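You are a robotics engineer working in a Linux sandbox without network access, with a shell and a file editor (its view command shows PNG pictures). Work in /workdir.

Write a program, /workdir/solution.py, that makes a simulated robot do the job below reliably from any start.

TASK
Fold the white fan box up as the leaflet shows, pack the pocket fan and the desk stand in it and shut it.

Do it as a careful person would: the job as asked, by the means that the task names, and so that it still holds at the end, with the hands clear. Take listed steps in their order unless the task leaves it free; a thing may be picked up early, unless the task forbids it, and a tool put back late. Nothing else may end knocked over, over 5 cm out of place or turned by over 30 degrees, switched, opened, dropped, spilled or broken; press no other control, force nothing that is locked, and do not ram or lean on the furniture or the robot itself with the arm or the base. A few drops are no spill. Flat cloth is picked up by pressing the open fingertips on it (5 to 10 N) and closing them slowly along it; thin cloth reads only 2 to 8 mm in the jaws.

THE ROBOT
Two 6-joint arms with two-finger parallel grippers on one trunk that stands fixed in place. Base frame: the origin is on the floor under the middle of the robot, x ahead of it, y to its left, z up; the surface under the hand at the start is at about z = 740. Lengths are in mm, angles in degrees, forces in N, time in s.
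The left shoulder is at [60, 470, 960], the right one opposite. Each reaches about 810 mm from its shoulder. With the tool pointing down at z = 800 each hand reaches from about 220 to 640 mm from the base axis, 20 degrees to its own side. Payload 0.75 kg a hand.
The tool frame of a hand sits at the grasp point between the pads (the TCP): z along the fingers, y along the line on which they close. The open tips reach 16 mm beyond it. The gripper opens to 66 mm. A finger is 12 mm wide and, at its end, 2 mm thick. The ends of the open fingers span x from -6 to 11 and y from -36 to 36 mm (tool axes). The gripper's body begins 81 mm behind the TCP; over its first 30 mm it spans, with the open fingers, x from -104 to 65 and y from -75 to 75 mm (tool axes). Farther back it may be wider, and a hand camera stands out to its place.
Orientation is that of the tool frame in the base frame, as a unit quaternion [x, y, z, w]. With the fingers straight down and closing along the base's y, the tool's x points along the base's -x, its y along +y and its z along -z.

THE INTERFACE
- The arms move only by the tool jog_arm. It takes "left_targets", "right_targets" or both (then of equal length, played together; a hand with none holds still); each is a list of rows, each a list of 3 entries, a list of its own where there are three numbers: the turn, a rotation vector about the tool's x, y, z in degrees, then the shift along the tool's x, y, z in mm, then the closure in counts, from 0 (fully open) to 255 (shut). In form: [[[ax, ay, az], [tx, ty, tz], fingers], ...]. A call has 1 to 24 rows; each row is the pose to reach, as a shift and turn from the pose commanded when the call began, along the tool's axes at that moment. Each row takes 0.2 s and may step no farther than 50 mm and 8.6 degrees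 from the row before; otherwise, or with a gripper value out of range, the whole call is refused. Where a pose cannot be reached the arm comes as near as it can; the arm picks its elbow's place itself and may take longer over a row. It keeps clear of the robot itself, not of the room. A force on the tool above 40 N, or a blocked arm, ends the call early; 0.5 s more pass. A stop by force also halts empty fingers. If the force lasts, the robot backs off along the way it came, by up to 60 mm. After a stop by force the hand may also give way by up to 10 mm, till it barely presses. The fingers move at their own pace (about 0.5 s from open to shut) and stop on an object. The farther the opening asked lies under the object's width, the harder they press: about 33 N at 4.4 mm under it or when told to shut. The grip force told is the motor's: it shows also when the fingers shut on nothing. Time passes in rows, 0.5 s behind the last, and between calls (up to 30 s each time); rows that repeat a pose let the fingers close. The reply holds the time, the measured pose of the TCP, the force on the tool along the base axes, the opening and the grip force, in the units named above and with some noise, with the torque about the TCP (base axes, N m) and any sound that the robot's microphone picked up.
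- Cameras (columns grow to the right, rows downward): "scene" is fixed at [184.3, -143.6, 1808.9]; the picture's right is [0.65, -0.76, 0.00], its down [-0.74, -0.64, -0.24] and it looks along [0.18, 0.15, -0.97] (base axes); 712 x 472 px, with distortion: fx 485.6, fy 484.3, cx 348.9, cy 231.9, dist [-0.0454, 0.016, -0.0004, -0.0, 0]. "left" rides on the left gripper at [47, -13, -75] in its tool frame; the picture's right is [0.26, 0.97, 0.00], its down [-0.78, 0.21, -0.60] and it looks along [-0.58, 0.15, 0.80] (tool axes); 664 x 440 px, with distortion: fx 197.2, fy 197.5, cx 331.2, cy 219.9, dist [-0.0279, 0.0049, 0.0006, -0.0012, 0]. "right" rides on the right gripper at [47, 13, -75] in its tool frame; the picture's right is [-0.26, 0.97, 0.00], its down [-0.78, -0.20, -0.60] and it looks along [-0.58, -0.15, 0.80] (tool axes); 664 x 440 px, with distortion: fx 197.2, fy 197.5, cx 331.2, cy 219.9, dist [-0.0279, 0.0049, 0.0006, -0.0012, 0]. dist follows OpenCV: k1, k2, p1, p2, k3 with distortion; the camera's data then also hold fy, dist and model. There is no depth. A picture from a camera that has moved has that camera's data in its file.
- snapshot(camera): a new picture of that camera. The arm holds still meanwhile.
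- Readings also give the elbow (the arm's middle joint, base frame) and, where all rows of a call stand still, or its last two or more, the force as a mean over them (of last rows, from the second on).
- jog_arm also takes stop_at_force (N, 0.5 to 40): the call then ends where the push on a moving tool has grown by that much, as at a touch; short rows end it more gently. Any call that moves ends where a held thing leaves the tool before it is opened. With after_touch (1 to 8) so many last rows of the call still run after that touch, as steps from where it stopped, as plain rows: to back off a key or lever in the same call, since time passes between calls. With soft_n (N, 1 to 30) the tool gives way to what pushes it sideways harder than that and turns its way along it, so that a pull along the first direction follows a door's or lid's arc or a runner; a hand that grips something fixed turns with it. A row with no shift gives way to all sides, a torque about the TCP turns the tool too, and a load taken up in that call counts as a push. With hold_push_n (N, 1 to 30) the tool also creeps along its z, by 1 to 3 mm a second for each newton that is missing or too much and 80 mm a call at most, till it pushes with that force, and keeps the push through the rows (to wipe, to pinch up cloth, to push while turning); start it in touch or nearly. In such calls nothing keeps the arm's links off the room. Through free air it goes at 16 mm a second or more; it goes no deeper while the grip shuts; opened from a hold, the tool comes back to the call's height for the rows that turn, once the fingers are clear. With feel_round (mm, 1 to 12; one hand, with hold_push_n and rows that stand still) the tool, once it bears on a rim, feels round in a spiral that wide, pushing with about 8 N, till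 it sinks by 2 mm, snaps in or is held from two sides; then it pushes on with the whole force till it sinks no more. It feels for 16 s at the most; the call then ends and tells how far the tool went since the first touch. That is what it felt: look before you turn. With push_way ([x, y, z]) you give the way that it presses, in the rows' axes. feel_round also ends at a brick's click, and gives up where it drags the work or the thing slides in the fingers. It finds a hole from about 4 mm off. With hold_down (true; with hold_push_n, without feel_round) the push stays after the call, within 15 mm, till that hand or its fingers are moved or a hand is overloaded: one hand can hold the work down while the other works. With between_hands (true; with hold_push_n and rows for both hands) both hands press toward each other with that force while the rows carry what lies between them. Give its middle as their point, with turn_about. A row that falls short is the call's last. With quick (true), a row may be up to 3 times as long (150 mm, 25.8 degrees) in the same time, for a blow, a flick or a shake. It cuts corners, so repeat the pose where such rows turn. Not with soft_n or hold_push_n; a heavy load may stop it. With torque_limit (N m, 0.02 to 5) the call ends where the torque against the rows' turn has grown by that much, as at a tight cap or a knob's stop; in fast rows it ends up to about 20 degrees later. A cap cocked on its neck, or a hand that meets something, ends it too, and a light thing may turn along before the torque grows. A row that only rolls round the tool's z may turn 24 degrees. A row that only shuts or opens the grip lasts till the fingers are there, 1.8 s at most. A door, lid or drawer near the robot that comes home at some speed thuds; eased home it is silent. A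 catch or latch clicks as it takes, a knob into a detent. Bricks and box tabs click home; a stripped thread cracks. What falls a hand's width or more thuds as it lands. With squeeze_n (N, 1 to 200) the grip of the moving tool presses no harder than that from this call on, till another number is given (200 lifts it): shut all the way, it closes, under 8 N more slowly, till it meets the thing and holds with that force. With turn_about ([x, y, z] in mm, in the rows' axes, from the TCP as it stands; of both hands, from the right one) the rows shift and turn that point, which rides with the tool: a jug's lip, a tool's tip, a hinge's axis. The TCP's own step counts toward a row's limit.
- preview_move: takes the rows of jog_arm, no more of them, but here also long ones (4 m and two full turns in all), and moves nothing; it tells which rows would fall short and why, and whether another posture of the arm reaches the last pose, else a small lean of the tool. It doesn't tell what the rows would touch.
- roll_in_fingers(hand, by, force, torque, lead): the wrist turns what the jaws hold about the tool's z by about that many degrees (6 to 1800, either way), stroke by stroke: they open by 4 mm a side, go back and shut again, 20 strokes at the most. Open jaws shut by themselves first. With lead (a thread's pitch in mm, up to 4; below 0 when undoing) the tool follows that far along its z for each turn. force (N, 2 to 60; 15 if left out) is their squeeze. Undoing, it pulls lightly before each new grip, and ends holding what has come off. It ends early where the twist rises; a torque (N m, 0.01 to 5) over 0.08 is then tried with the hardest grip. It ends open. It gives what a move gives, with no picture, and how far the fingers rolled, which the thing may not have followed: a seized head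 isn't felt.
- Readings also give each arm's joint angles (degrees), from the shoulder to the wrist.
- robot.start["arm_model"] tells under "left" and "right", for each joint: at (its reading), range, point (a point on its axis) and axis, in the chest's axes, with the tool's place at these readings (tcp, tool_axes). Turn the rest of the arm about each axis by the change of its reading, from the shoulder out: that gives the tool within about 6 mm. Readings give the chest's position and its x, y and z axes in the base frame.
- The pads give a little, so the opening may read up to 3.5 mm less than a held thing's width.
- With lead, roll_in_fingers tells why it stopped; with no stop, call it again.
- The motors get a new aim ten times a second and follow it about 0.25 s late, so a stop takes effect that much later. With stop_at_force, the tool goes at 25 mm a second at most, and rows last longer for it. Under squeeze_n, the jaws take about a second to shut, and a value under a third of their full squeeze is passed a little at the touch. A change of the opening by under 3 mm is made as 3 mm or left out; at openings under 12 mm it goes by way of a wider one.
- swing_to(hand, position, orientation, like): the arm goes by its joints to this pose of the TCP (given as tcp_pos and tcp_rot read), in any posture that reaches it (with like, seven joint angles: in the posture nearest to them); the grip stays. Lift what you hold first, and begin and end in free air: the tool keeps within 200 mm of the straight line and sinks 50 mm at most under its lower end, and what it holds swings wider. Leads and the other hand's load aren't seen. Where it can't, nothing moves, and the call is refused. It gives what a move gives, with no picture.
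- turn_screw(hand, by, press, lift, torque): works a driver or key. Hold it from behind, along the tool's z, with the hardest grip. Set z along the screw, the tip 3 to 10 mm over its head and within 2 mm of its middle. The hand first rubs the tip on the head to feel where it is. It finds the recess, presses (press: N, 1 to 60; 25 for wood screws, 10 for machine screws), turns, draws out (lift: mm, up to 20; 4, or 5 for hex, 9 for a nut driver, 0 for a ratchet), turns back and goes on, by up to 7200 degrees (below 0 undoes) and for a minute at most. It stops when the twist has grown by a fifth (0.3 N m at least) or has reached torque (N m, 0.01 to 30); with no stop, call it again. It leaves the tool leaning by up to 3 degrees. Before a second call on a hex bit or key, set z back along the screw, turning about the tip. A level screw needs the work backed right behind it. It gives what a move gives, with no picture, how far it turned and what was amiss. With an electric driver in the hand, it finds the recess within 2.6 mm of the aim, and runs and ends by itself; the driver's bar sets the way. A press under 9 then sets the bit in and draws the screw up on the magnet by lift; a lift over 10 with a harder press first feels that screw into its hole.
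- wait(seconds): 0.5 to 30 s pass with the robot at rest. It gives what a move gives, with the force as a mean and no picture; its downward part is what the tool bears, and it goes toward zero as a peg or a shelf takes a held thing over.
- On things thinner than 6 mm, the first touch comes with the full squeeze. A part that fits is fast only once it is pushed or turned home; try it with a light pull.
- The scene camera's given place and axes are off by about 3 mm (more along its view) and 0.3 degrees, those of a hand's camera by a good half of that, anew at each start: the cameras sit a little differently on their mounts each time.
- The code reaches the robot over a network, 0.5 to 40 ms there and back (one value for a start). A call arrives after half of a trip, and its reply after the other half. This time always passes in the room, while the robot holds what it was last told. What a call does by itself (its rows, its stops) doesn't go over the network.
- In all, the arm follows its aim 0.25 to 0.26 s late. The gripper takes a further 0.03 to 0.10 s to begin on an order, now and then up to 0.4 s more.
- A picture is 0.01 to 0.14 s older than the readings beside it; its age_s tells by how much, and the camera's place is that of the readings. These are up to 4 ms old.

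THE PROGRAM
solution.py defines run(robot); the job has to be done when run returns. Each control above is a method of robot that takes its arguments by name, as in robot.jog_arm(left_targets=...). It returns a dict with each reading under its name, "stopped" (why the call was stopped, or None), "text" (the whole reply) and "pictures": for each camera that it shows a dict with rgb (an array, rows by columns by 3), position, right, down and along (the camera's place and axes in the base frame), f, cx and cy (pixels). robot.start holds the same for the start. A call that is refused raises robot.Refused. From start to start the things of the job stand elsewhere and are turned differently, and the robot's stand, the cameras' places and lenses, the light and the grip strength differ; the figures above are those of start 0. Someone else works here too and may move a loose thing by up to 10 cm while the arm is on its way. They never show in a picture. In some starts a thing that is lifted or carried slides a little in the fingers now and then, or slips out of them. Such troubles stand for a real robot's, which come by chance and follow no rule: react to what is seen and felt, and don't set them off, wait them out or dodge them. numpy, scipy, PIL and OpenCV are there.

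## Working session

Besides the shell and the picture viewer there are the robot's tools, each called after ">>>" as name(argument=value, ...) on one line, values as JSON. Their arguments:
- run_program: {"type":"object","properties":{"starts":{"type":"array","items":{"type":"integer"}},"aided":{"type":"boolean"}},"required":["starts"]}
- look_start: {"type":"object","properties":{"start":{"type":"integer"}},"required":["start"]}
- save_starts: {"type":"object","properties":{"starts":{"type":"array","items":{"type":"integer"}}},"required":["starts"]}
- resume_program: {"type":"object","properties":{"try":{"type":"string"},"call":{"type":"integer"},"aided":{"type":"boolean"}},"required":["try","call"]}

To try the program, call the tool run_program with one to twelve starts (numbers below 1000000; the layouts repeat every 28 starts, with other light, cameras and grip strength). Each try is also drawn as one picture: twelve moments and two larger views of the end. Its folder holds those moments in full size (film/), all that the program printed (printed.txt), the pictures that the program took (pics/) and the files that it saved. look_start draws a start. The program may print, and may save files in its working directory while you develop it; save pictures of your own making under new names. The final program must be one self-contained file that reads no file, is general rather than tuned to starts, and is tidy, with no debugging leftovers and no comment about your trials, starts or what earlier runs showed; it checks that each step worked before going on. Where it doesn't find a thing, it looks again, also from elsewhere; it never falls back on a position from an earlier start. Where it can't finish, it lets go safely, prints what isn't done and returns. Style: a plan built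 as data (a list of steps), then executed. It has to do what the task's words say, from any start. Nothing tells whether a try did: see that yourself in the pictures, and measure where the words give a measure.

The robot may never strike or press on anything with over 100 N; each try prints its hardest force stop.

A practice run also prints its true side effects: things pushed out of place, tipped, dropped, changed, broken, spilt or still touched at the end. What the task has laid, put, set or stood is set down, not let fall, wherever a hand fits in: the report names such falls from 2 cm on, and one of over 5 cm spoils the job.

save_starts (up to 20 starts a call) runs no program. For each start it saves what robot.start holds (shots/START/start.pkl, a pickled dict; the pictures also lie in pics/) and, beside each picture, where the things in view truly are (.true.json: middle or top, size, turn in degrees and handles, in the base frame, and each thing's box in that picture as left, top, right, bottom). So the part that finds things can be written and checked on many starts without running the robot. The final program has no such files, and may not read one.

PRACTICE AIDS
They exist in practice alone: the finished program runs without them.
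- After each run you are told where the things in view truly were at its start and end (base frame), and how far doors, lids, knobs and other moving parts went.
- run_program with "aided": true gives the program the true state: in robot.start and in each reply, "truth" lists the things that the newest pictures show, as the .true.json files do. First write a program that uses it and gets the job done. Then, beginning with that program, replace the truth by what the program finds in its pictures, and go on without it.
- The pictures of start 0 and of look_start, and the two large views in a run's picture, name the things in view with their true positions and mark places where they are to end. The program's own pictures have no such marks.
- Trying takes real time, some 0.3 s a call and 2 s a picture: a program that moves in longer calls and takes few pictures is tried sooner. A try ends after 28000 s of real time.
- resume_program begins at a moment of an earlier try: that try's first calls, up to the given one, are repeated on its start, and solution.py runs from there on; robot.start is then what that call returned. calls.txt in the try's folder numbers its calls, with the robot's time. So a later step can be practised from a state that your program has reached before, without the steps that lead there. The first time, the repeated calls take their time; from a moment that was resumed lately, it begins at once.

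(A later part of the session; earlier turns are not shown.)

```bash
cd /workdir; cat src/p6*.py
```

```text
# ---------------------------------------------------------------- holding and sliding the blank

def hold(job, hand, u, v, lean=30, force=18, width=6, height=CARD):
    """Presses the card down with one hand's fingertips."""
    def at(z, lean):
        return finger_at((u, v, height + z), attitude(-90 * SIDE[hand], lean))

    lean = job.lean_for(hand, lean, lambda lean: (at(0, lean), at(110, lean)))
    job.go(**{hand: [at(110, lean)]})
    job.glance(hand)
    job.go(**{hand: [Aim(at(80, lean), width), at(25, lean)]})
    job.go(step=8, **{hand: [at(6, lean), at(0, lean), pushing(0, 0, -force / 2), pushing(0, 0, -force)]})


def slide(job, goal, force=10):
    """Slides the blank over the table to goal, under the fingertips of both hands."""
    beyond = blend(job.box, goal, 1.08)
    spots = {'left': 10 if job.folds['inner'] > 7 else 150, 'right': -195}
    skew = np.tan(np.radians(np.clip(place_of(job.box)[2], -35, 35))) / 2

    def at(hand, z, lean):
        return finger_at((skew * spots[hand], spots[hand], CARD + z), attitude(-90 * SIDE[hand], lean))

    leans = {hand: job.lean_for(hand, 10, lambda lean: [frame @ at(hand, z, lean) for frame in (job.box, beyond) for z in (0, 110)],
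                                np.eye(4)) for hand in HANDS}
    job.go(**{hand: [at(hand, 110, leans[hand])] for hand in HANDS})
    job.glance('left')
    job.go(**{hand: [Aim(at(hand, 80, leans[hand]), 20), at(hand, 25, leans[hand])] for hand in HANDS})
    job.go(step=8, **{hand: [at(hand, 6, leans[hand]), at(hand, 0, leans[hand]), pushing(0, 0, -force / 2),
                             pushing(0, 0, -force)] for hand in HANDS})
    paths = {}
    for hand in HANDS:
        tips = [blend(job.box, beyond, t) @ job.aimed(hand) for t in np.linspace(0, 1, 11)]
        pulls = [.8 * force * (B - A)[:2, 3] / max(np.linalg.norm((B - A)[:2, 3]), .6) for A, B in zip(tips, tips[1:])]
        paths[hand] = [Aim(T, None, (*pull, -force)) for T, pull in zip(tips[1:], pulls)]
    job.go(np.eye(4), step=12, rest=2, **paths)
    job.box = goal
    job.go(**{hand: [pushing(0, 0, -force)] for hand in HANDS})
    job.lift_off(*HANDS)


def drag(job, goal):
    """Draws the box over the table to goal by its rolled front wall."""
    grasp = pose([0, RIM_V, RIM_Z - 22], attitude(0, 10))
    job.go(left=[Aim(pose([0, 0, 110]) @ grasp, OPEN)])
    job.glance('left')
    job.go(left=[Aim(pose([0, 0, 45]) @ grasp, 32)])
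    job.go(step=10, left=[grasp])
    job.grip('left', 0, squeeze=20, rest=5)
    job.box = goal
    job.go(step=12, swing=3, rest=2, left=[grasp])
    job.grip('left', 32)
    job.lift_off('left')


# Where the box is to stand for a step, and by how much it may lie nearer, farther or turned.
Station = namedtuple('Station', 'x yaw nearer farther turned')
FAR, NEAR, MIDDLE = Station(332, -8, 15, 12, 4), Station(422, -8, 4, 10, 4), Station(402, -7, 4, 10, 4)
FRONT, TURNED, FREE = Station(395, -7, 25, 18, 7), Station(400, 10, 6, 16, 4), Station(395, 6, 25, 25, 10)


def place_for(job, station):
    """A station's place; it moves out and to the left where the table may begin too far from the robot."""
    x = max(station.x, min(job.first_x - 95, 365))
    return x, 30 + 2 * (x - station.x), station.yaw


def bring_to(job, station):
    place = place_for(job, station)
    for leeway in (0, 3, 6, 15):
        dx, dy, dyaw = place_of(job.box) - place
        if max(-dx - station.nearer, dx - station.farther, abs(dy) - 20, 2 * (abs(dyaw) - station.turned)) <= leeway:
            return
        (drag if 'front' in job.fixed else slide)(job, level(*place))
        job.survey()
    raise Trouble('the blank does not slide to its place')


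# ---------------------------------------------------------------- bending a flat panel up

# A crease's frame has x outward along the flat panel; the hand faces along its y (way = 1) or against it.
Crease = namedtuple('Crease', 'place length hand way pinch bend holder rest_angle')
Pinch = namedtuple('Pinch', 'along lean slant roll opening', defaults=[OPEN])
Bend = namedtuple('Bend', 'along lean ramp peak force lift most dwell')
WING = Pinch(0, 15, 2.9, 34), Bend(0, 15, 10, 172, 2.5, 2.5, 8, 4), (0, 0, 15), 97
CREASES = {
    'far side': Crease((126.5, 0, 0), 53.2, 'left', -1, Pinch(35, 25, 2.5, 30), Bend(35, 30, 6, 148, 2.5, 2.5, 10, 10), (-45, -17), 88),
    'near side': Crease((-126.5, 0, 180), 53.2, 'left', 1, Pinch(-45, 0, 2.5, 30), Bend(-35, 15, 6, 148, 2.5, 2.5, 9, 10), (45, -17), 88),
    'inner': Crease((0, 123.9, 90), 51.6, 'left', -1, Pinch(30, 0, 2.6, 43, 60), Bend(-30, 5, 10, 90, 6, 1, 16, 4), (-25, -52, 45), 35),
    'far wing': Crease((122, -191, 0), 45, 'right', 1, *WING),
    'near wing': Crease((-122, -191, 180), 45, 'right', -1, *WING),
    'flap': Crease((0, -235.2, -90), 44.5, 'right', 1, WING[0], Bend(0, 15, 10, 102, 8, -3, 14, 4), (0, 0, 15), 55)}
SPRING_SET = .575


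def pinch_up(job, crease, slant):
    """Pinches a flat panel between its edge and a finger pressed on its neighbour, and rolls it up a little."""
    hand, arm, (along, lean, _, roll, opening) = crease.hand, job.arms[crease.hand], crease.pinch

    def go(*aims, **options):
        job.go(job.box @ level(*crease.place, z=0), **options, **{hand: aims})

    def at(tilt, x, z, width, lean):
        return finger_at((x, along, z), turn([0, tilt, 0]) @ attitude(90 * crease.way, lean), crease.way, width)

    x = crease.length + 6 - opening
    at = partial(at, lean=job.lean_for(hand, lean, lambda lean: (at(slant, x, 95, OPEN, lean), at(-roll, x, 0, 50, lean)),
                                       job.box @ level(*crease.place, z=0)))
    go(Aim(at(slant, x, 95, OPEN), OPEN))
    job.glance(hand)
    go(Aim(at(slant, x, 25, opening), opening))
    go(at(slant, x, 10, opening), step=8)
    job.settle(hand)
    go(at(slant, x, CARD, opening), pushing(0, 0, -6), step=3)
    go(Aim(None, crease.length + 1, (-3, 0, -6)), rest=3, squeeze=30)
    width = arm.width
    x = (inv(job.box @ level(*crease.place, z=0)) @ arm.tip())[0, 3] - width / 2
    try:
        go(Aim(at(slant, x, CARD + 1.5, width), None, (0, 0, -10)), Aim(at(slant, x, CARD, width), None, (0, 0, -15)),
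           pushing(0, 0, -20))
        job.grip(hand, crease.length - 8, squeeze=14)
        go(*[Aim(at(tilt, x, CARD, width), None, (-2, 0, -20)) for tilt in (-8, -roll)], swing=4)
        job.wait(2)
        go(at(-.75 * roll, x, CARD, width), at(-roll / 2, x, CARD, width), pushing(0, 0, 0), step=6, swing=5)
    except Slipped:
        pass
    go(*[Aim(at(-roll / 2, x - 8, 6, OPEN), OPEN, (0, 0, 0))] * 3, at(-roll / 2, x - 8, 25, OPEN), at(0, x - 8, 70, OPEN),
       step=4, squeeze=200)


def bend_over(job, crease, angle, peak):
    """Bends a panel that stands at angle on to peak with the outer finger, and keeps it there a while."""
    hand, length, (along, lean, ramp, _, force, lift, most, dwell) = crease.hand, crease.length, crease.bend

    def go(*aims, **options):
        job.go(job.box @ level(*crease.place, z=0), **options, **{hand: aims})

    def at(x, z, lean):
        return finger_at((x, along, z), turn([0, ramp, 0]) @ attitude(90 * crease.way, lean), -crease.way)

    def under(angle, effort=1, depth=15):
        (c, s), pad = unit(angle), unit(85 - ramp)
        if angle < 85 - ramp:
            edge = np.array([length * c + HALF * s, HALF + length * s - HALF * c])
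            point = edge - pad * min(depth, (edge[1] - 2) / pad[1])
        else:
            point = (length - depth) * c + HALF * s, HALF + (length - depth) * s - HALF * c
        push = -force * s - np.interp(angle, [35, 65], [7, 0]), 0, lift * c * np.interp(angle, [30, 60], [.3, 1])
        return Aim(at(*point), None, effort * np.array(push))

    at = partial(at, lean=job.lean_for(hand, lean, lambda lean: [at(length + 10, z, lean) for z in (0, 95)],
                                       job.box @ level(*crease.place, z=0)))
    outside, low, first = (length + 10, 2.5, 8) if angle < 55 else (length * unit(angle)[0] + 28, length - 15, 66)
    go(Aim(at(outside, 95), OPEN))
    job.glance(hand)
    go(at(outside, low + 18))
    go(at(outside, low), step=6)
    go(*[under(a) for a in span(first, 66, 6)], step=5)
    go(*[under(a) for a in np.linspace(66, peak, 11)], step=8, rest=1)
    job.press_on(hand, most, 2)
    for _ in range(dwell // 2):
        job.press_on(hand, most, 1)
        job.wait(1.3)
    clear = max(22, length * unit(SPRING_SET * peak - 15)[0] + 12)
    go(*[under(a, 0) for a in np.linspace(peak, 75, 7)], at(clear, length - 15), at(clear, length + 30), step=14)


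def fold_panel(job, name):
    crease = CREASES[name]
    for change in (0, .6, -.5, 1.1, None):
        if not job.arms[OTHER[crease.hand]].push.any():
            hold(job, OTHER[crease.hand], *crease.holder)
        if job.folds[name] >= 7:
            break
        if change is None:
            raise Trouble(f'the {name} did not come up from the table')
        pinch_up(job, crease, crease.pinch.slant + change)
        job.folds[name] = 12
        job.survey({name: 12}, [crease.hand], behind=270)
    peak = job.peaks.get(name, crease.bend.peak)
    if name in job.peaks and job.folds[name] > crease.rest_angle / 2:
        peak = min(peak + np.clip((crease.rest_angle - job.folds[name]) / SPRING_SET, 0, 20), 176)
    bend_over(job, crease, job.folds[name], peak)
    job.peaks[name], job.folds[name] = peak, crease.rest_angle
    job.lift_off(OTHER[crease.hand])


# ---------------------------------------------------------------- the ears and the side walls

def fold_ear(job, name, peak, radius=43, height=17):
    """Swings an ear of a standing side wall inward with the corner of the outer finger."""
    su, sv = 1 if 'far' in name else -1, 1 if 'front' in name else -1
    hand = 'left' if sv > 0 else 'right'

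    def at(angle, lean, z=height, off=HALF, force=0):
        (c, s), width = unit(angle), np.interp(angle, [-30, 0, 45], [OPEN, 44, 34])
        R = attitude(-sv * (90 - su * np.interp(angle, [70, 155], [0, 55])), lean)
        point = np.array([su * (127.5 - radius * s + off * c), sv * (60.7 + radius * c + off * s), z])
        return Aim(pose(point - R[:, 1] * su * sv * width / 2 + R[:, 0] * TIP_HALF, R), width,
                   (-su * c * force, -sv * s * force, 0))

    first = int(np.clip(job.folds[name] - 3, -33, -15))
    hold(job, OTHER[hand], -45 * su, -17 * sv)
    at = partial(at, lean=job.lean_for(hand, 22, lambda lean: [at(first, lean, 110, 16).pose] + [
        at(a, lean).pose for a in (first, 45, 90, peak)]))
    job.go(**{hand: [at(first, z=110, off=16)]})
    job.glance(hand)
    job.go(**{hand: [at(first, z=68, off=16)]})
    job.go(step=12, **{hand: [at(first, off=16)]})
    peak += 4 * job.attempt
    job.go(step=7, **{hand: [at(a, force=1.5 * (a > 0)) for a in (*range(first, peak - 8, 15), peak)]})
    job.press_on(hand, 8)
    job.wait(3)
    job.go(step=12, **{hand: [at(a) for a in (135, 120, 100, 80)] + [at(75, off=12), at(75, z=90, off=12)]})
    job.folds[name] = 85
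    job.go(**{hand: [pose([0, 130 * sv, 150], attitude(-90 * sv, 27))]})
    job.lift_off(OTHER[hand])


def square_side(job, name):
    """Pushes a side wall upright again, as folding its ears leaves it leaning outward."""
    su = 1 if 'far' in name else -1

    def at(u, z, lean):
        return Aim(finger_at((su * u, 35, z), attitude(-90, lean), su, 60), 60)

    hold(job, 'right', -45 * su, -17)
    at = partial(at, lean=job.lean_for('left', 30, lambda lean: [at(150, z, lean).pose for z in (39, 100)]))
    job.go(left=[at(150, 100)])
    job.glance('left')
    job.go(step=10, left=[at(150, 39)])
    job.go(step=4, rest=3, left=[at(123 - 2 * job.attempt, 39)])
    job.go(step=8, left=[at(145, 39), at(145, 90)])
    job.folds[name] = 89
    job.go(left=[pose([0, 130, 150], attitude(-90, 27))])
    job.lift_off('right')


# ---------------------------------------------------------------- the rolled front wall

RIM_V, RIM_Z, BASE_HOLDER = 60.8, 55.9, (-30, -12, 38)


def on_inner(front, rim, inner, r):
    """(v, z) of the point on the inner wall's under side that is r from its crease, and the way it bends."""
    angle = front + rim + inner
    point = (64.1, HALF) + 53.1 * unit(front) + 6.7 * unit(front + rim) + r * unit(angle) + HALF * unit(angle - 90)
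    return point, angle


def inner_edge(job):
    return on_inner(job.folds['front'], job.folds['rim'], job.folds['inner'], 54.6)[0]


def raise_front(job, u=30):
    """Bends the front wall up against the ears with the outer finger under the creased inner wall."""
    def at(v, z, push=(0, 0)):
        return Aim(finger_at((u, v, z), attitude(0, 5, -27), 1), OPEN, np.r_[0, push])

    def under(front):
        point, angle = on_inner(front, 5, 72, 10)
        return at(*point, np.interp(front, [0, 30, 90], [11, 9, 8]) * unit(angle + 75))

    hold(job, 'right', *BASE_HOLDER)
    v, z = inner_edge(job)
    job.go(left=[at(v + 12, 110)])
    job.glance('left')
    job.go(step=12, left=[at(v + 12, z + 5), at(v + 4, z - 8), at(140, 10), at(130, 10)])
    job.follow(5, left=[under(front) for front in (0, 8, 16, 26, 38, 50, 62, 74, 83, 87)])
    job.go(step=10, left=[under(front)._replace(push=(0, 0, 0)) for front in (75, 60, 48)] + [at(125, 55), at(135, 115)])
    job.folds['front'] = 45
    job.lift_off('right')


def on_wall(v, z, push=(0, 0), width=OPEN):
    """The left hand astride the front wall, with its inner fingertip at (v, z)."""
    return Aim(finger_at((30, v, z), attitude(0, 5), -1, width), width, np.r_[0, push])


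def lay_inner_over(job, last):
    """Pushes the front wall up by the inner wall and bends that over the ears; returns the aims it went through."""
    rim, bend = job.folds['rim'], job.folds['rim'] + job.folds['inner']
    stages = [(job.folds['front'], 0, bend, 1), (62, 2, bend + 6, 2), (74, 3, bend + 13, 3), (84, 5, bend + 23, 4),
              (86, 6, bend + 34, 5)] + [(88, 9, angle, 6) for angle in span(last - 22, last, 11) if angle > bend + 41]
    path = []
    for front, give, angle, force in stages:
        (v, z), angle = on_inner(front, rim + give, min(angle, max(last, bend)) - rim - give, 40)
        path.append(on_wall(v + 2 * unit(angle)[1], z, force * unit(angle + 85)))
    hold(job, 'right', *BASE_HOLDER)
    outside = max(inner_edge(job)[0] + 18, 130)
    job.go(left=[on_wall(outside, 125)])
    job.glance('left')
    job.go(left=[on_wall(outside, path[0].pose[2, 3])])
    job.follow(4, 6, left=path)
    return [on_wall(outside, 125)] + path


def crease_inner(job):
    """Bends the inner wall well over once, so that its crease gives way first when the wall is rolled."""
    path = lay_inner_over(job, 109)
    job.wait(4)
    job.go(step=10, left=[aim._replace(push=(0, 0, 0)) for aim in path[::-1]])
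    job.folds.update(front=50, inner=55)
    job.lift_off('right')


def roll_front(job):
    """Rolls the inner wall down behind the ears, pinches it against the front wall and presses its tabs home."""
    def closing(rim, inner, force):
        (v, z), angle = on_inner(90, rim, inner, 42)
        return on_wall(v, z, force * unit(angle + 75), min(OPEN, 76 - v))

    if job.folds['front'] < 80:
        lay_inner_over(job, 123)
        job.folds['rim'] = 30
        path = [closing(*k) for k in ((13, 120, 6), (13, 132, 7), (18, 136, 12), (30, 132, 16), (42, 128, 19), (52, 125, 21))]
        held = job.aimed('right')
        job.follow(4, left=path, right=[Aim(held, None, np.array([0, -.7 * aim.push[1], -19])) for aim in path])
    else:
        hold(job, 'right', *BASE_HOLDER)
        job.go(left=[on_wall(25, 100)])
        job.go(step=10, left=[on_wall(25, 10)])
    job.grip('left', 0, squeeze=28, rest=7)
    job.arms['left'].aim = job.arms['left'].angles
    job.go(rest=6, squeeze=13, left=[pushing(0, 0, 0)], right=[pushing(0, 0, -10)])
    if not 5 < job.arms['left'].width < 14:
        raise Trouble('the inner wall is not pinched against the front wall')
    job.folds.update(front=90, rim=58, inner=121)
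    press_tabs_home(job)


def press_tabs_home(job):
    """With the left hand pinching the rolled wall, presses on its top, at last with both hands."""
    def right_at(z, v=59.5):
        return Aim(pose([-70, v, z], attitude(90, 26, -27)), 0)

    def press(right, left):
        job.go(rest=3, right=[pushing(0, 0, -right)], left=[pushing(0, 0, -left)])

    clicks = job.clicks
    job.lift_off('right', height=80)
    job.go(right=[right_at(95, -10)._replace(width=OPEN)])
    job.glance('right')
    job.go(right=[right_at(80, -10), right_at(76)])
    job.go(step=6, right=[right_at(66), right_at(59)])
    for forces in ((10, 8), (18, 16), (24, 21), (27, 25), (29, 27), (29, 27), (29, 27)):
        if job.clicks == clicks:
            press(*forces)
    if job.clicks == clicks:
        raise Trouble('the tabs did not click home')
    job.fix(front=90, rim=90, inner=90)
    job.go(left=[pushing(0, 0, 0)])
    job.grip('left', 30)
    job.go(step=12, left=[job.risen('left', 70), Aim(pose([55, RIM_V, 70], attitude(0, 5)), 0)], rest=2)
    job.go(step=5, left=[pose([55, RIM_V, RIM_Z], attitude(0, 5))])
    for forces in ((25, 12), (27, 20)):
        press(*forces)
    job.lift_off(*HANDS)


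# ---------------------------------------------------------------- packing

# The hand, where it grips along the thing and how high, the width there, and how far the folding
# needs the table on that hand's side.
Packing = namedtuple('Packing', 'hand grip_at height width room')
PACKING = {'fan': Packing('left', 12, 6, 30, 220), 'stand': Packing('right', 0, 6, 46, 290)}
FLAP_V = 52


def take(job, name, least_lean=15):
    """Grips a thing where it lies; returns the hand's pose in the thing's frame."""
    (hand, grip_at, height, width, _), arm = PACKING[name], job.arms[PACKING[name].hand]

    def grasp_at(facing, lean):
        return pose([grip_at, 0, height], attitude(facing - job.places[name][2], lean))

    def near(back, up, facing, lean):
        return pose([*(-back * unit(facing)), up]) @ level(*job.places[name]) @ grasp_at(facing, lean)

    def still_there(back, up):
        job.go(np.eye(4), **{hand: [Aim(near(back, up, *way), OPEN)]})
        return job.look_again(name, hand) < 10

    for _ in range(5):
        facings = [wrap(job.places[name][2] + 20, 90) - 20] if name == 'fan' else [50, 75, 20]
        ways = [(facing, lean) for lean in span(least_lean, 50, 5) for facing in facings]
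        way = next((way for way in ways if all(arm.reaches(near(*at, *way)) for at in ((45, 110), (0, 110), (0, 0)))), ways[0])
        job.go(**{hand: [job.risen(hand, 110)]})
        if still_there(45, 110) and still_there(15, 62):
            break
    else:
        raise Trouble(f'the {name} does not stay in one place')
    grasp, frame = grasp_at(*way), level(*job.places[name])
    job.go(frame, step=15, **{hand: [pose([0, 0, z]) @ grasp for z in (45, 28)]})
    job.settle(hand)
    job.go(frame, step=10, **{hand: [grasp]})
    job.grip(hand, 0, squeeze=25, rest=7)
    if abs(arm.width - width + 1.5) > 5:
        raise Trouble(f'the {name} is not between the fingers')
    return grasp


def set_down(job, name, goal):
    """Lowers a held thing till it stands, lets it go and lifts the hand; goal is the hand's pose."""
    hand, width = PACKING[name].hand, PACKING[name].width
    job.go(step=8, **{hand: [pose([0, 0, 1]) @ goal, pushing(0, 0, -4)]})
    if job.arms[hand].width < width - 8:
        raise Slipped(f'the {name} has slipped out')
    job.go(rest=3, squeeze=200, **{hand: [Aim(None, width + 9, (0, 0, 0))]})
    job.go(step=15, **{hand: [pose([0, 0, 80]) @ goal]})


def make_room(job):
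    """Moves the fan and the stand outward if they lie where the blank is to be folded."""
    for name, (hand, *_, room) in PACKING.items():
        if (SIDE[hand] * outline_of(name, job.places[name])[:, 1]).min() < room + (hand == 'left') * place_for(job, FAR)[1]:
            grasp = take(job, name)
            x, _, yaw = job.places[name]
            place = np.array([np.clip(x, 330, 480), SIDE[hand] * 390, yaw])
            goal = inv(job.box) @ level(*place) @ grasp
            job.go(step=15, **{hand: [job.risen(hand, grasp[2, 3] + 12), pose([0, 0, 12]) @ goal]})
            set_down(job, name, goal)
            job.places[name] = place


def put_in(job, name, grasp, place):
    hand, goal = PACKING[name].hand, level(*place, CARD) @ grasp
    job.go(np.eye(4), step=45, **{OTHER[hand]: [PARKED[OTHER[hand]]]})
    job.go(step=15, **{hand: [job.risen(hand, 85)]})
    job.go(step=20, **{hand: [pose([0, 0, 75]) @ goal]})
    job.glance(hand)
    set_down(job, name, goal)
    job.places[name] = place_of(job.box @ level(*place, 0))


def beside_handle(fan):
    """The middle (u, v) of the room between the fan's handle and the flap's way, and that room's width."""
    u = 45 * np.sign(unit(fan[2])[0])
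    edge = fan[1] + (u - fan[0]) * np.tan(np.radians(fan[2])) + 15 / abs(unit(fan[2])[0])
    return (u, (edge + FLAP_V) / 2), FLAP_V - edge


def pack_fan(job):
    """Lays the fan in the box aslant, with its handle toward the back, so that the stand fits beside it."""
    grasp = take(job, 'fan')
    put_in(job, 'fan', grasp, (-14, -19, -13) if grasp[0, 0] < 0 else (14, -19, 193))
    near = job.places['fan'] + grid(span(-40, 40, 10), span(-40, 40, 10), span(-30, 30, 15))
    score, job.places['fan'] = find_thing(job.survey(), 'fan', near)
    job.packed_fan = place_of(inv(job.box) @ level(*job.places['fan']))
    u, v, _ = outline_of('fan', job.packed_fan).T
    if score < .3 or np.abs(u).max() > 112 or v.min() < -63 or v.max() > FLAP_V or beside_handle(job.packed_fan)[1] < 54:
        raise Trouble('the fan does not lie in its place in the box')


def pack_stand(job, facing=80):
    spot = beside_handle(job.packed_fan)[0]
    lean = job.lean_for('right', 15, lambda lean: [pose([*spot, z], attitude(facing, lean)) for z in (8, 90)])
    grasp = take(job, 'stand', lean)
    put_in(job, 'stand', grasp, (*spot, facing + 180 - place_of(grasp)[2]))


# ---------------------------------------------------------------- shutting

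def on_lid(back, lid, r, depth):
    """(v, z) of the point r along the lid from its crease and depth toward its inside, and that inward way."""
    inward = unit(90 - back - lid)
    return (-64.1, HALF) + 52.9 * unit(180 - back) + r * unit(180 - back - lid) + depth * inward, inward


def hold_rim(job):
    hold(job, 'left', -10, RIM_V + 3, lean=50, force=20, width=30, height=RIM_Z - 1)
    job.go(left=[pushing(0, -2, -20)])


def raise_back(job, peak=65):
    """Takes the near wing and lifts the lid by it, so that the back wall stays bent a little."""
    def at(back, depth=15, width=None, force=0):
        point, inward = on_lid(back, 0, 46 + (depth - 15) * min(1, 55 / depth) - 3, depth)
        lean = min(job.folds['near wing'], 102) - 90
        R = turn([-back, 0, 0]) @ turn([0, lean, 0]) @ attitude(90, 35)
        return Aim(pose([-122 + depth * np.tan(np.radians(lean)), *point], R), width, (0, *(force * inward)))

    hold_rim(job)
    back = job.folds['back']
    job.go(right=[at(back, 110, OPEN)])
    job.glance('right')
    job.go(right=[at(back, 55, 28)])
    job.go(step=8, right=[at(back, 15)])
    job.grip('right', 0, squeeze=25, rest=5)
    job.go(step=8, swing=4, rest=2, right=[at(a, force=2.5) for a in span(back + 5, peak + 5 * job.attempt, 5)])
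    job.wait(8)
    job.go(step=10, right=[at(a) for a in np.linspace(peak, .55 * peak, 4)])
    job.grip('right', 28)
    job.go(step=15, right=[at(.55 * peak, 55), at(.55 * peak, 90)])
    job.folds['back'] = 25
    job.go(step=12, left=[pushing(0, 0, 0), job.risen('left', 120)])


def behind_lid(back, lid, push=(0, 0), lean=55):
    """The right hand's fingertips on the outside of the lid; under its end while it is still low."""
    R = attitude(90, lean)
    if back + lid < 58:
        point = on_lid(back, lid, 119.6, -HALF)[0] + 30 * unit(lean - 103) + 9.4 * R[1:, 0]
    else:
        r = np.interp(back + lid, [58, 90], [82, 60])
        point = on_lid(back, lid, r, -HALF - TIP_HALF * abs(unit(180 - back - lid - lean)[1]))[0]
    return Aim(pose([-10, *point], R), 50, np.r_[0, push])


def before_box(v, z):
    return pose([-10, v, z], attitude(-90, 50))


def shoehorn(v, z, force=0):
    """The left hand tilted so that the outer face of one finger stands upright, with its tip at (v, z)."""
    return Aim(finger_at((-10, v, z), attitude(0, 5, -27), -1, 40), 40, np.r_[0, force * unit(195)])


def flap_tip(lid, flap):
    return on_lid(90, lid, 118.2, 0)[0] + 44.5 * unit(90 - lid - flap)


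def tip_lid_over(job, last=56):
    """Pushes the back wall up and the lid over, till a push from above keeps it so without the left hand."""
    back, lid = job.folds['back'], job.folds['lid']
    hold_rim(job)
    start = behind_lid(back, lid).pose
    job.go(right=[Aim(pose([0, v, z]) @ start, 50) for v, z in ((-70, max(180 - start[2, 3], 0)), (-70, 0), (-12, 0))])
    job.go(step=10, right=[behind_lid(a, lid, 2.5 * unit(90 - a - lid)) for a in np.linspace(back, 90, 9)])
    job.follow(5, 8, right=[behind_lid(90, a, 5.5 * unit(-a)) for a in np.linspace(max(lid, 8), last, 6)])
    job.go(rest=1, left=[pushing(0, 0, -18)], right=[pushing(0, 1.5, -5.5)])
    job.go(step=12, left=[pushing(0, 0, -force) for force in (12, 7, 3, 0)] + [
        before_box(v, z) for v, z in ((75, 66), (115, 90), (110, 145))])
    job.folds.update(back=90, lid=last)
    job.watch('left', {})


def tuck_flap(job, bent=110):
    """Bends the flap in by its edge with a left finger, and lowers the lid till the flap has slid down it into the box."""
    lid, flap = job.folds['lid'], job.folds['flap']
    offset = inv(job.box) @ job.arms['right'].tip() @ inv(behind_lid(90, lid).pose)

    def lead(*stages):
        tips = [flap_tip(*stage[:2]) for stage in stages]
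        right = [behind_lid(90, at, force * unit(-at) + (2, 0)) for at, _, force in stages]
        job.follow({'left': (0, 7, 3), 'right': (0, 6, 6)}, left=[shoehorn(v + 3, max(z - 12, 47), 6.5) for v, z in tips],
                   right=[aim._replace(pose=offset @ aim.pose) for aim in right])

    v, z = flap_tip(lid, flap)
    job.go(left=[shoehorn(v + 30, z + 10), shoehorn(v + 14, z - 8)])
    job.go(step=5, left=[shoehorn(v + 3, z - 11)])
    low = np.clip(lid, 56, 62)
    lead(*[(low, angle, 7) for angle in (*np.linspace(flap + 10, bent, 6), bent)])
    if job.aimed('left')[1, 3] - (inv(job.box) @ job.arms['left'].tip())[1, 3] < -4:
        raise Trouble('the flap does not bend in')
    lead(*[(angle, bent, 8) for angle in np.linspace(low + 3, 68, 3)])
    lead(*[(angle, bent, force) for angle, force in ((70, 9), (72, 10), (75, 11), (75, 11))])
    job.go(step=4, left=[shoehorn(54, 52), shoehorn(62, 62), shoehorn(70, 72)])
    job.go(left=[before_box(110, 145)], right=[pushing(0, 1, -7)])
    job.watch('left', {'lid': 89, 'flap': 90}, {'lid': 75, 'flap': 98}, {'lid': 75, 'flap': 65})
    if job.folds['back'] + job.folds['lid'] < 170 and job.folds['flap'] < 82:
        raise Trouble('the flap is not behind the front wall')


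def lid_is_home(job):
    return 'flap' in job.fixed and job.folds['back'] + job.folds['lid'] > 174


def shut_lid(job):
    job.fixed.discard('flap')
    if job.folds['back'] + job.folds['lid'] < 165:
        tip_lid_over(job)
        tuck_flap(job)
    else:
        job.go(right=[behind_lid(90, 50)])
    job.go(step=4, right=[behind_lid(90, 92, (0, -8), 45)])
    job.go(rest=3, right=[pushing(0, 0, -16)])
    job.wait(6)
    job.lift_off('right', height=150)
    job.folds.update(back=88, lid=94)
    job.fix(flap=85)
    job.wait(5)
```

```bash
cd /workdir; cat src/p7*.py; cat dev/go; cat dev/s; cat dev/w
```

```text
# ---------------------------------------------------------------- the plan

# wanted: the least angle that each hinge is to keep; a step is tried again till they do, and may at last miss by slack.
Step = namedtuple('Step', 'what action station wanted slack check', defaults=(None, {}, 0, None))


def hinge_step(what, action, station, name, least, slack, **options):
    return Step(what.format(name), partial(action, name=name, **options), station, {name: least}, slack)


PLAN = [
    Step('find the blank, the fan and the stand', get_bearings),
    Step('make room for the blank', make_room),
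    hinge_step('fold the {} up', fold_panel, FAR, 'far side', 85, 4),
    hinge_step('fold the {} up', fold_panel, NEAR, 'near side', 85, 4),
    *[hinge_step('fold the {} in', fold_ear, MIDDLE, name, 78, 6, peak=150) for name in EARS[:2]],
    *[hinge_step('fold the {} in', fold_ear, MIDDLE, name, 85, 5, peak=159) for name in EARS[2:]],
    *[hinge_step('square the {}', square_side, FRONT, name, 84, 3) for name in ('far side', 'near side')],
    hinge_step('lift the {} wall', fold_panel, FRONT, 'inner', 22, 4),
    Step('fold the front wall up', raise_front, FRONT, {'front': 35}, 5),
    Step('crease the inner wall', crease_inner, FRONT, {'front': 35, 'inner': 46}, 6),
    Step('roll the inner wall over till its tabs click', roll_front, FRONT, {'front': 85, 'rim': 85, 'inner': 85}),
    hinge_step('fold the {} in', fold_panel, FRONT, 'far wing', 89, 3),
    hinge_step('fold the {} in', fold_panel, TURNED, 'near wing', 89, 3),
    hinge_step('crease the {}', fold_panel, FREE, 'flap', 46, 6),
    Step('pack the fan', pack_fan, FREE),
    Step('pack the stand', pack_stand, FREE),
    Step('lift the back wall', raise_back, FREE, {'back': 16}, 4),
    Step('shut the lid', shut_lid, FREE, {'back': 80, 'lid': 80}, check=lid_is_home)]
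TRIES = 4


def let_go(job):
    """Takes the load off both hands, opens them, draws them back and parks them."""
    def relax(hand):
        arm = job.arms[hand]
        return [pushing(0, 0, 0)] + [Aim(width=OPEN if arm.grip_force > 1 or arm.width > 10 else None)] * 5

    def draw_back(hand):
        return [job.aimed(hand) @ pose([0, 0, -np.clip(130 - job.aimed(hand)[2, 3], 0, 80)])]

    for path in (relax, draw_back, lambda hand: [job.risen(hand, 170)]):
        for hands in (HANDS, HANDS[:1], HANDS[1:]):
            with suppress(Trouble):
                job.go(step=12, squeeze=200, **{hand: path(hand) for hand in hands})
                if hands == HANDS:
                    break
    for hand in HANDS:
        with suppress(Trouble):
            job.swing(hand, PARKED[hand])


def as_wanted(job, step, slack=0):
    return all(job.folds[name] >= least - slack for name, least in step.wanted.items()) and (not step.check or step.check(job))


def carry_out(job, step):
    """Does a step and looks at the outcome, again if need be; returns what is amiss in the end."""
    amiss, behind = None, 270 if any(BLANK.hangs_on(name, 'back') for name in step.wanted) else 110
    for job.attempt in range(TRIES):
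        try:
            if amiss and job.calibrated:
                job.survey(step.wanted, behind=behind)
            if step.wanted and as_wanted(job, step):
                return None
            if step.station:
                bring_to(job, step.station)
            step.action(job)
            job.survey(step.wanted, behind=behind)
            if as_wanted(job, step, step.slack * (job.attempt > 1)):
                return None
            amiss = ', '.join(f'the {name} stands at {job.folds[name]:.0f} degrees' for name in step.wanted)
        except Trouble as trouble:
            amiss = str(trouble)
            let_go(job)
    return amiss


def run(robot):
    job = Job(robot)
    for number, step in enumerate(PLAN):
        amiss = carry_out(job, step)
        if amiss:
            print(f'Could not {step.what}: {amiss}.')
            print('Not done: ' + '; '.join(later.what for later in PLAN[number:]) + '.')
            break
    else:
        print('The box is folded, packed and shut.')
    let_go(job)
#!/bin/bash
# dev/go ARGS : thin solution; prints the call number for resume
cd /workdir
printf "import sys; sys.path.insert(0,'/workdir/dev')\nimport harness\ndef run(robot): harness.main(robot, $1)\n" > solution.py
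python3 - "$1" <<'P'
import sys,glob,pickle
sys.path.insert(0,'/workdir/dev')
a=eval('dict('+sys.argv[1]+')')
import newlib;newlib.load()
if a.get('resume'):
    for r in a['resume'].split():
        for f in sorted(glob.glob(f"/workdir/runs/{r}*/state{a['first']}.pkl")):print(f.split('/')[-2],pickle.load(open(f,'rb'))['n'])
P
#!/bin/bash
# dev/s RUN : one line per run + troubles + repeated steps
cd /workdir
for d in runs/$1*; do python3 - $d <<'P'
import sys,re
L=open(sys.argv[1]+'/out.txt').read().split('\n');o=[];step=None;n=0;starts=[]
for l in L:
    m=re.match(r'(\d+) == (\d+)',l)
    if m:starts.append((int(m[2]),int(m[1])));step=m[2]
    if '!!' in l or ('>> ' in l and 'heard' in l and 'click' not in l):o.append(f'   [{step}] '+l[:170])
print('##',sys.argv[1][5:],'DONE' if any('== DONE' in l for l in L) else 'FAIL',' '.join(f'{k}@{n}' for k,n in starts))
last=None
for x in o[:int(12)]:print(x)
P
done
#!/bin/bash
# dev/w RUN FROM TO : compact call lines
cd /workdir; dev/v $1 $2 $3 | grep -v ">> [^s]" | sed -E 's/ (fan|stand)@\[[^]]*\][-0-9]*( tilt[0-9]+)?//g; s/ \. / /; s/\| ([0-9]+),([-0-9]+),74[12],/|\1,\2,/' | cut -c1-${W:-170}
```

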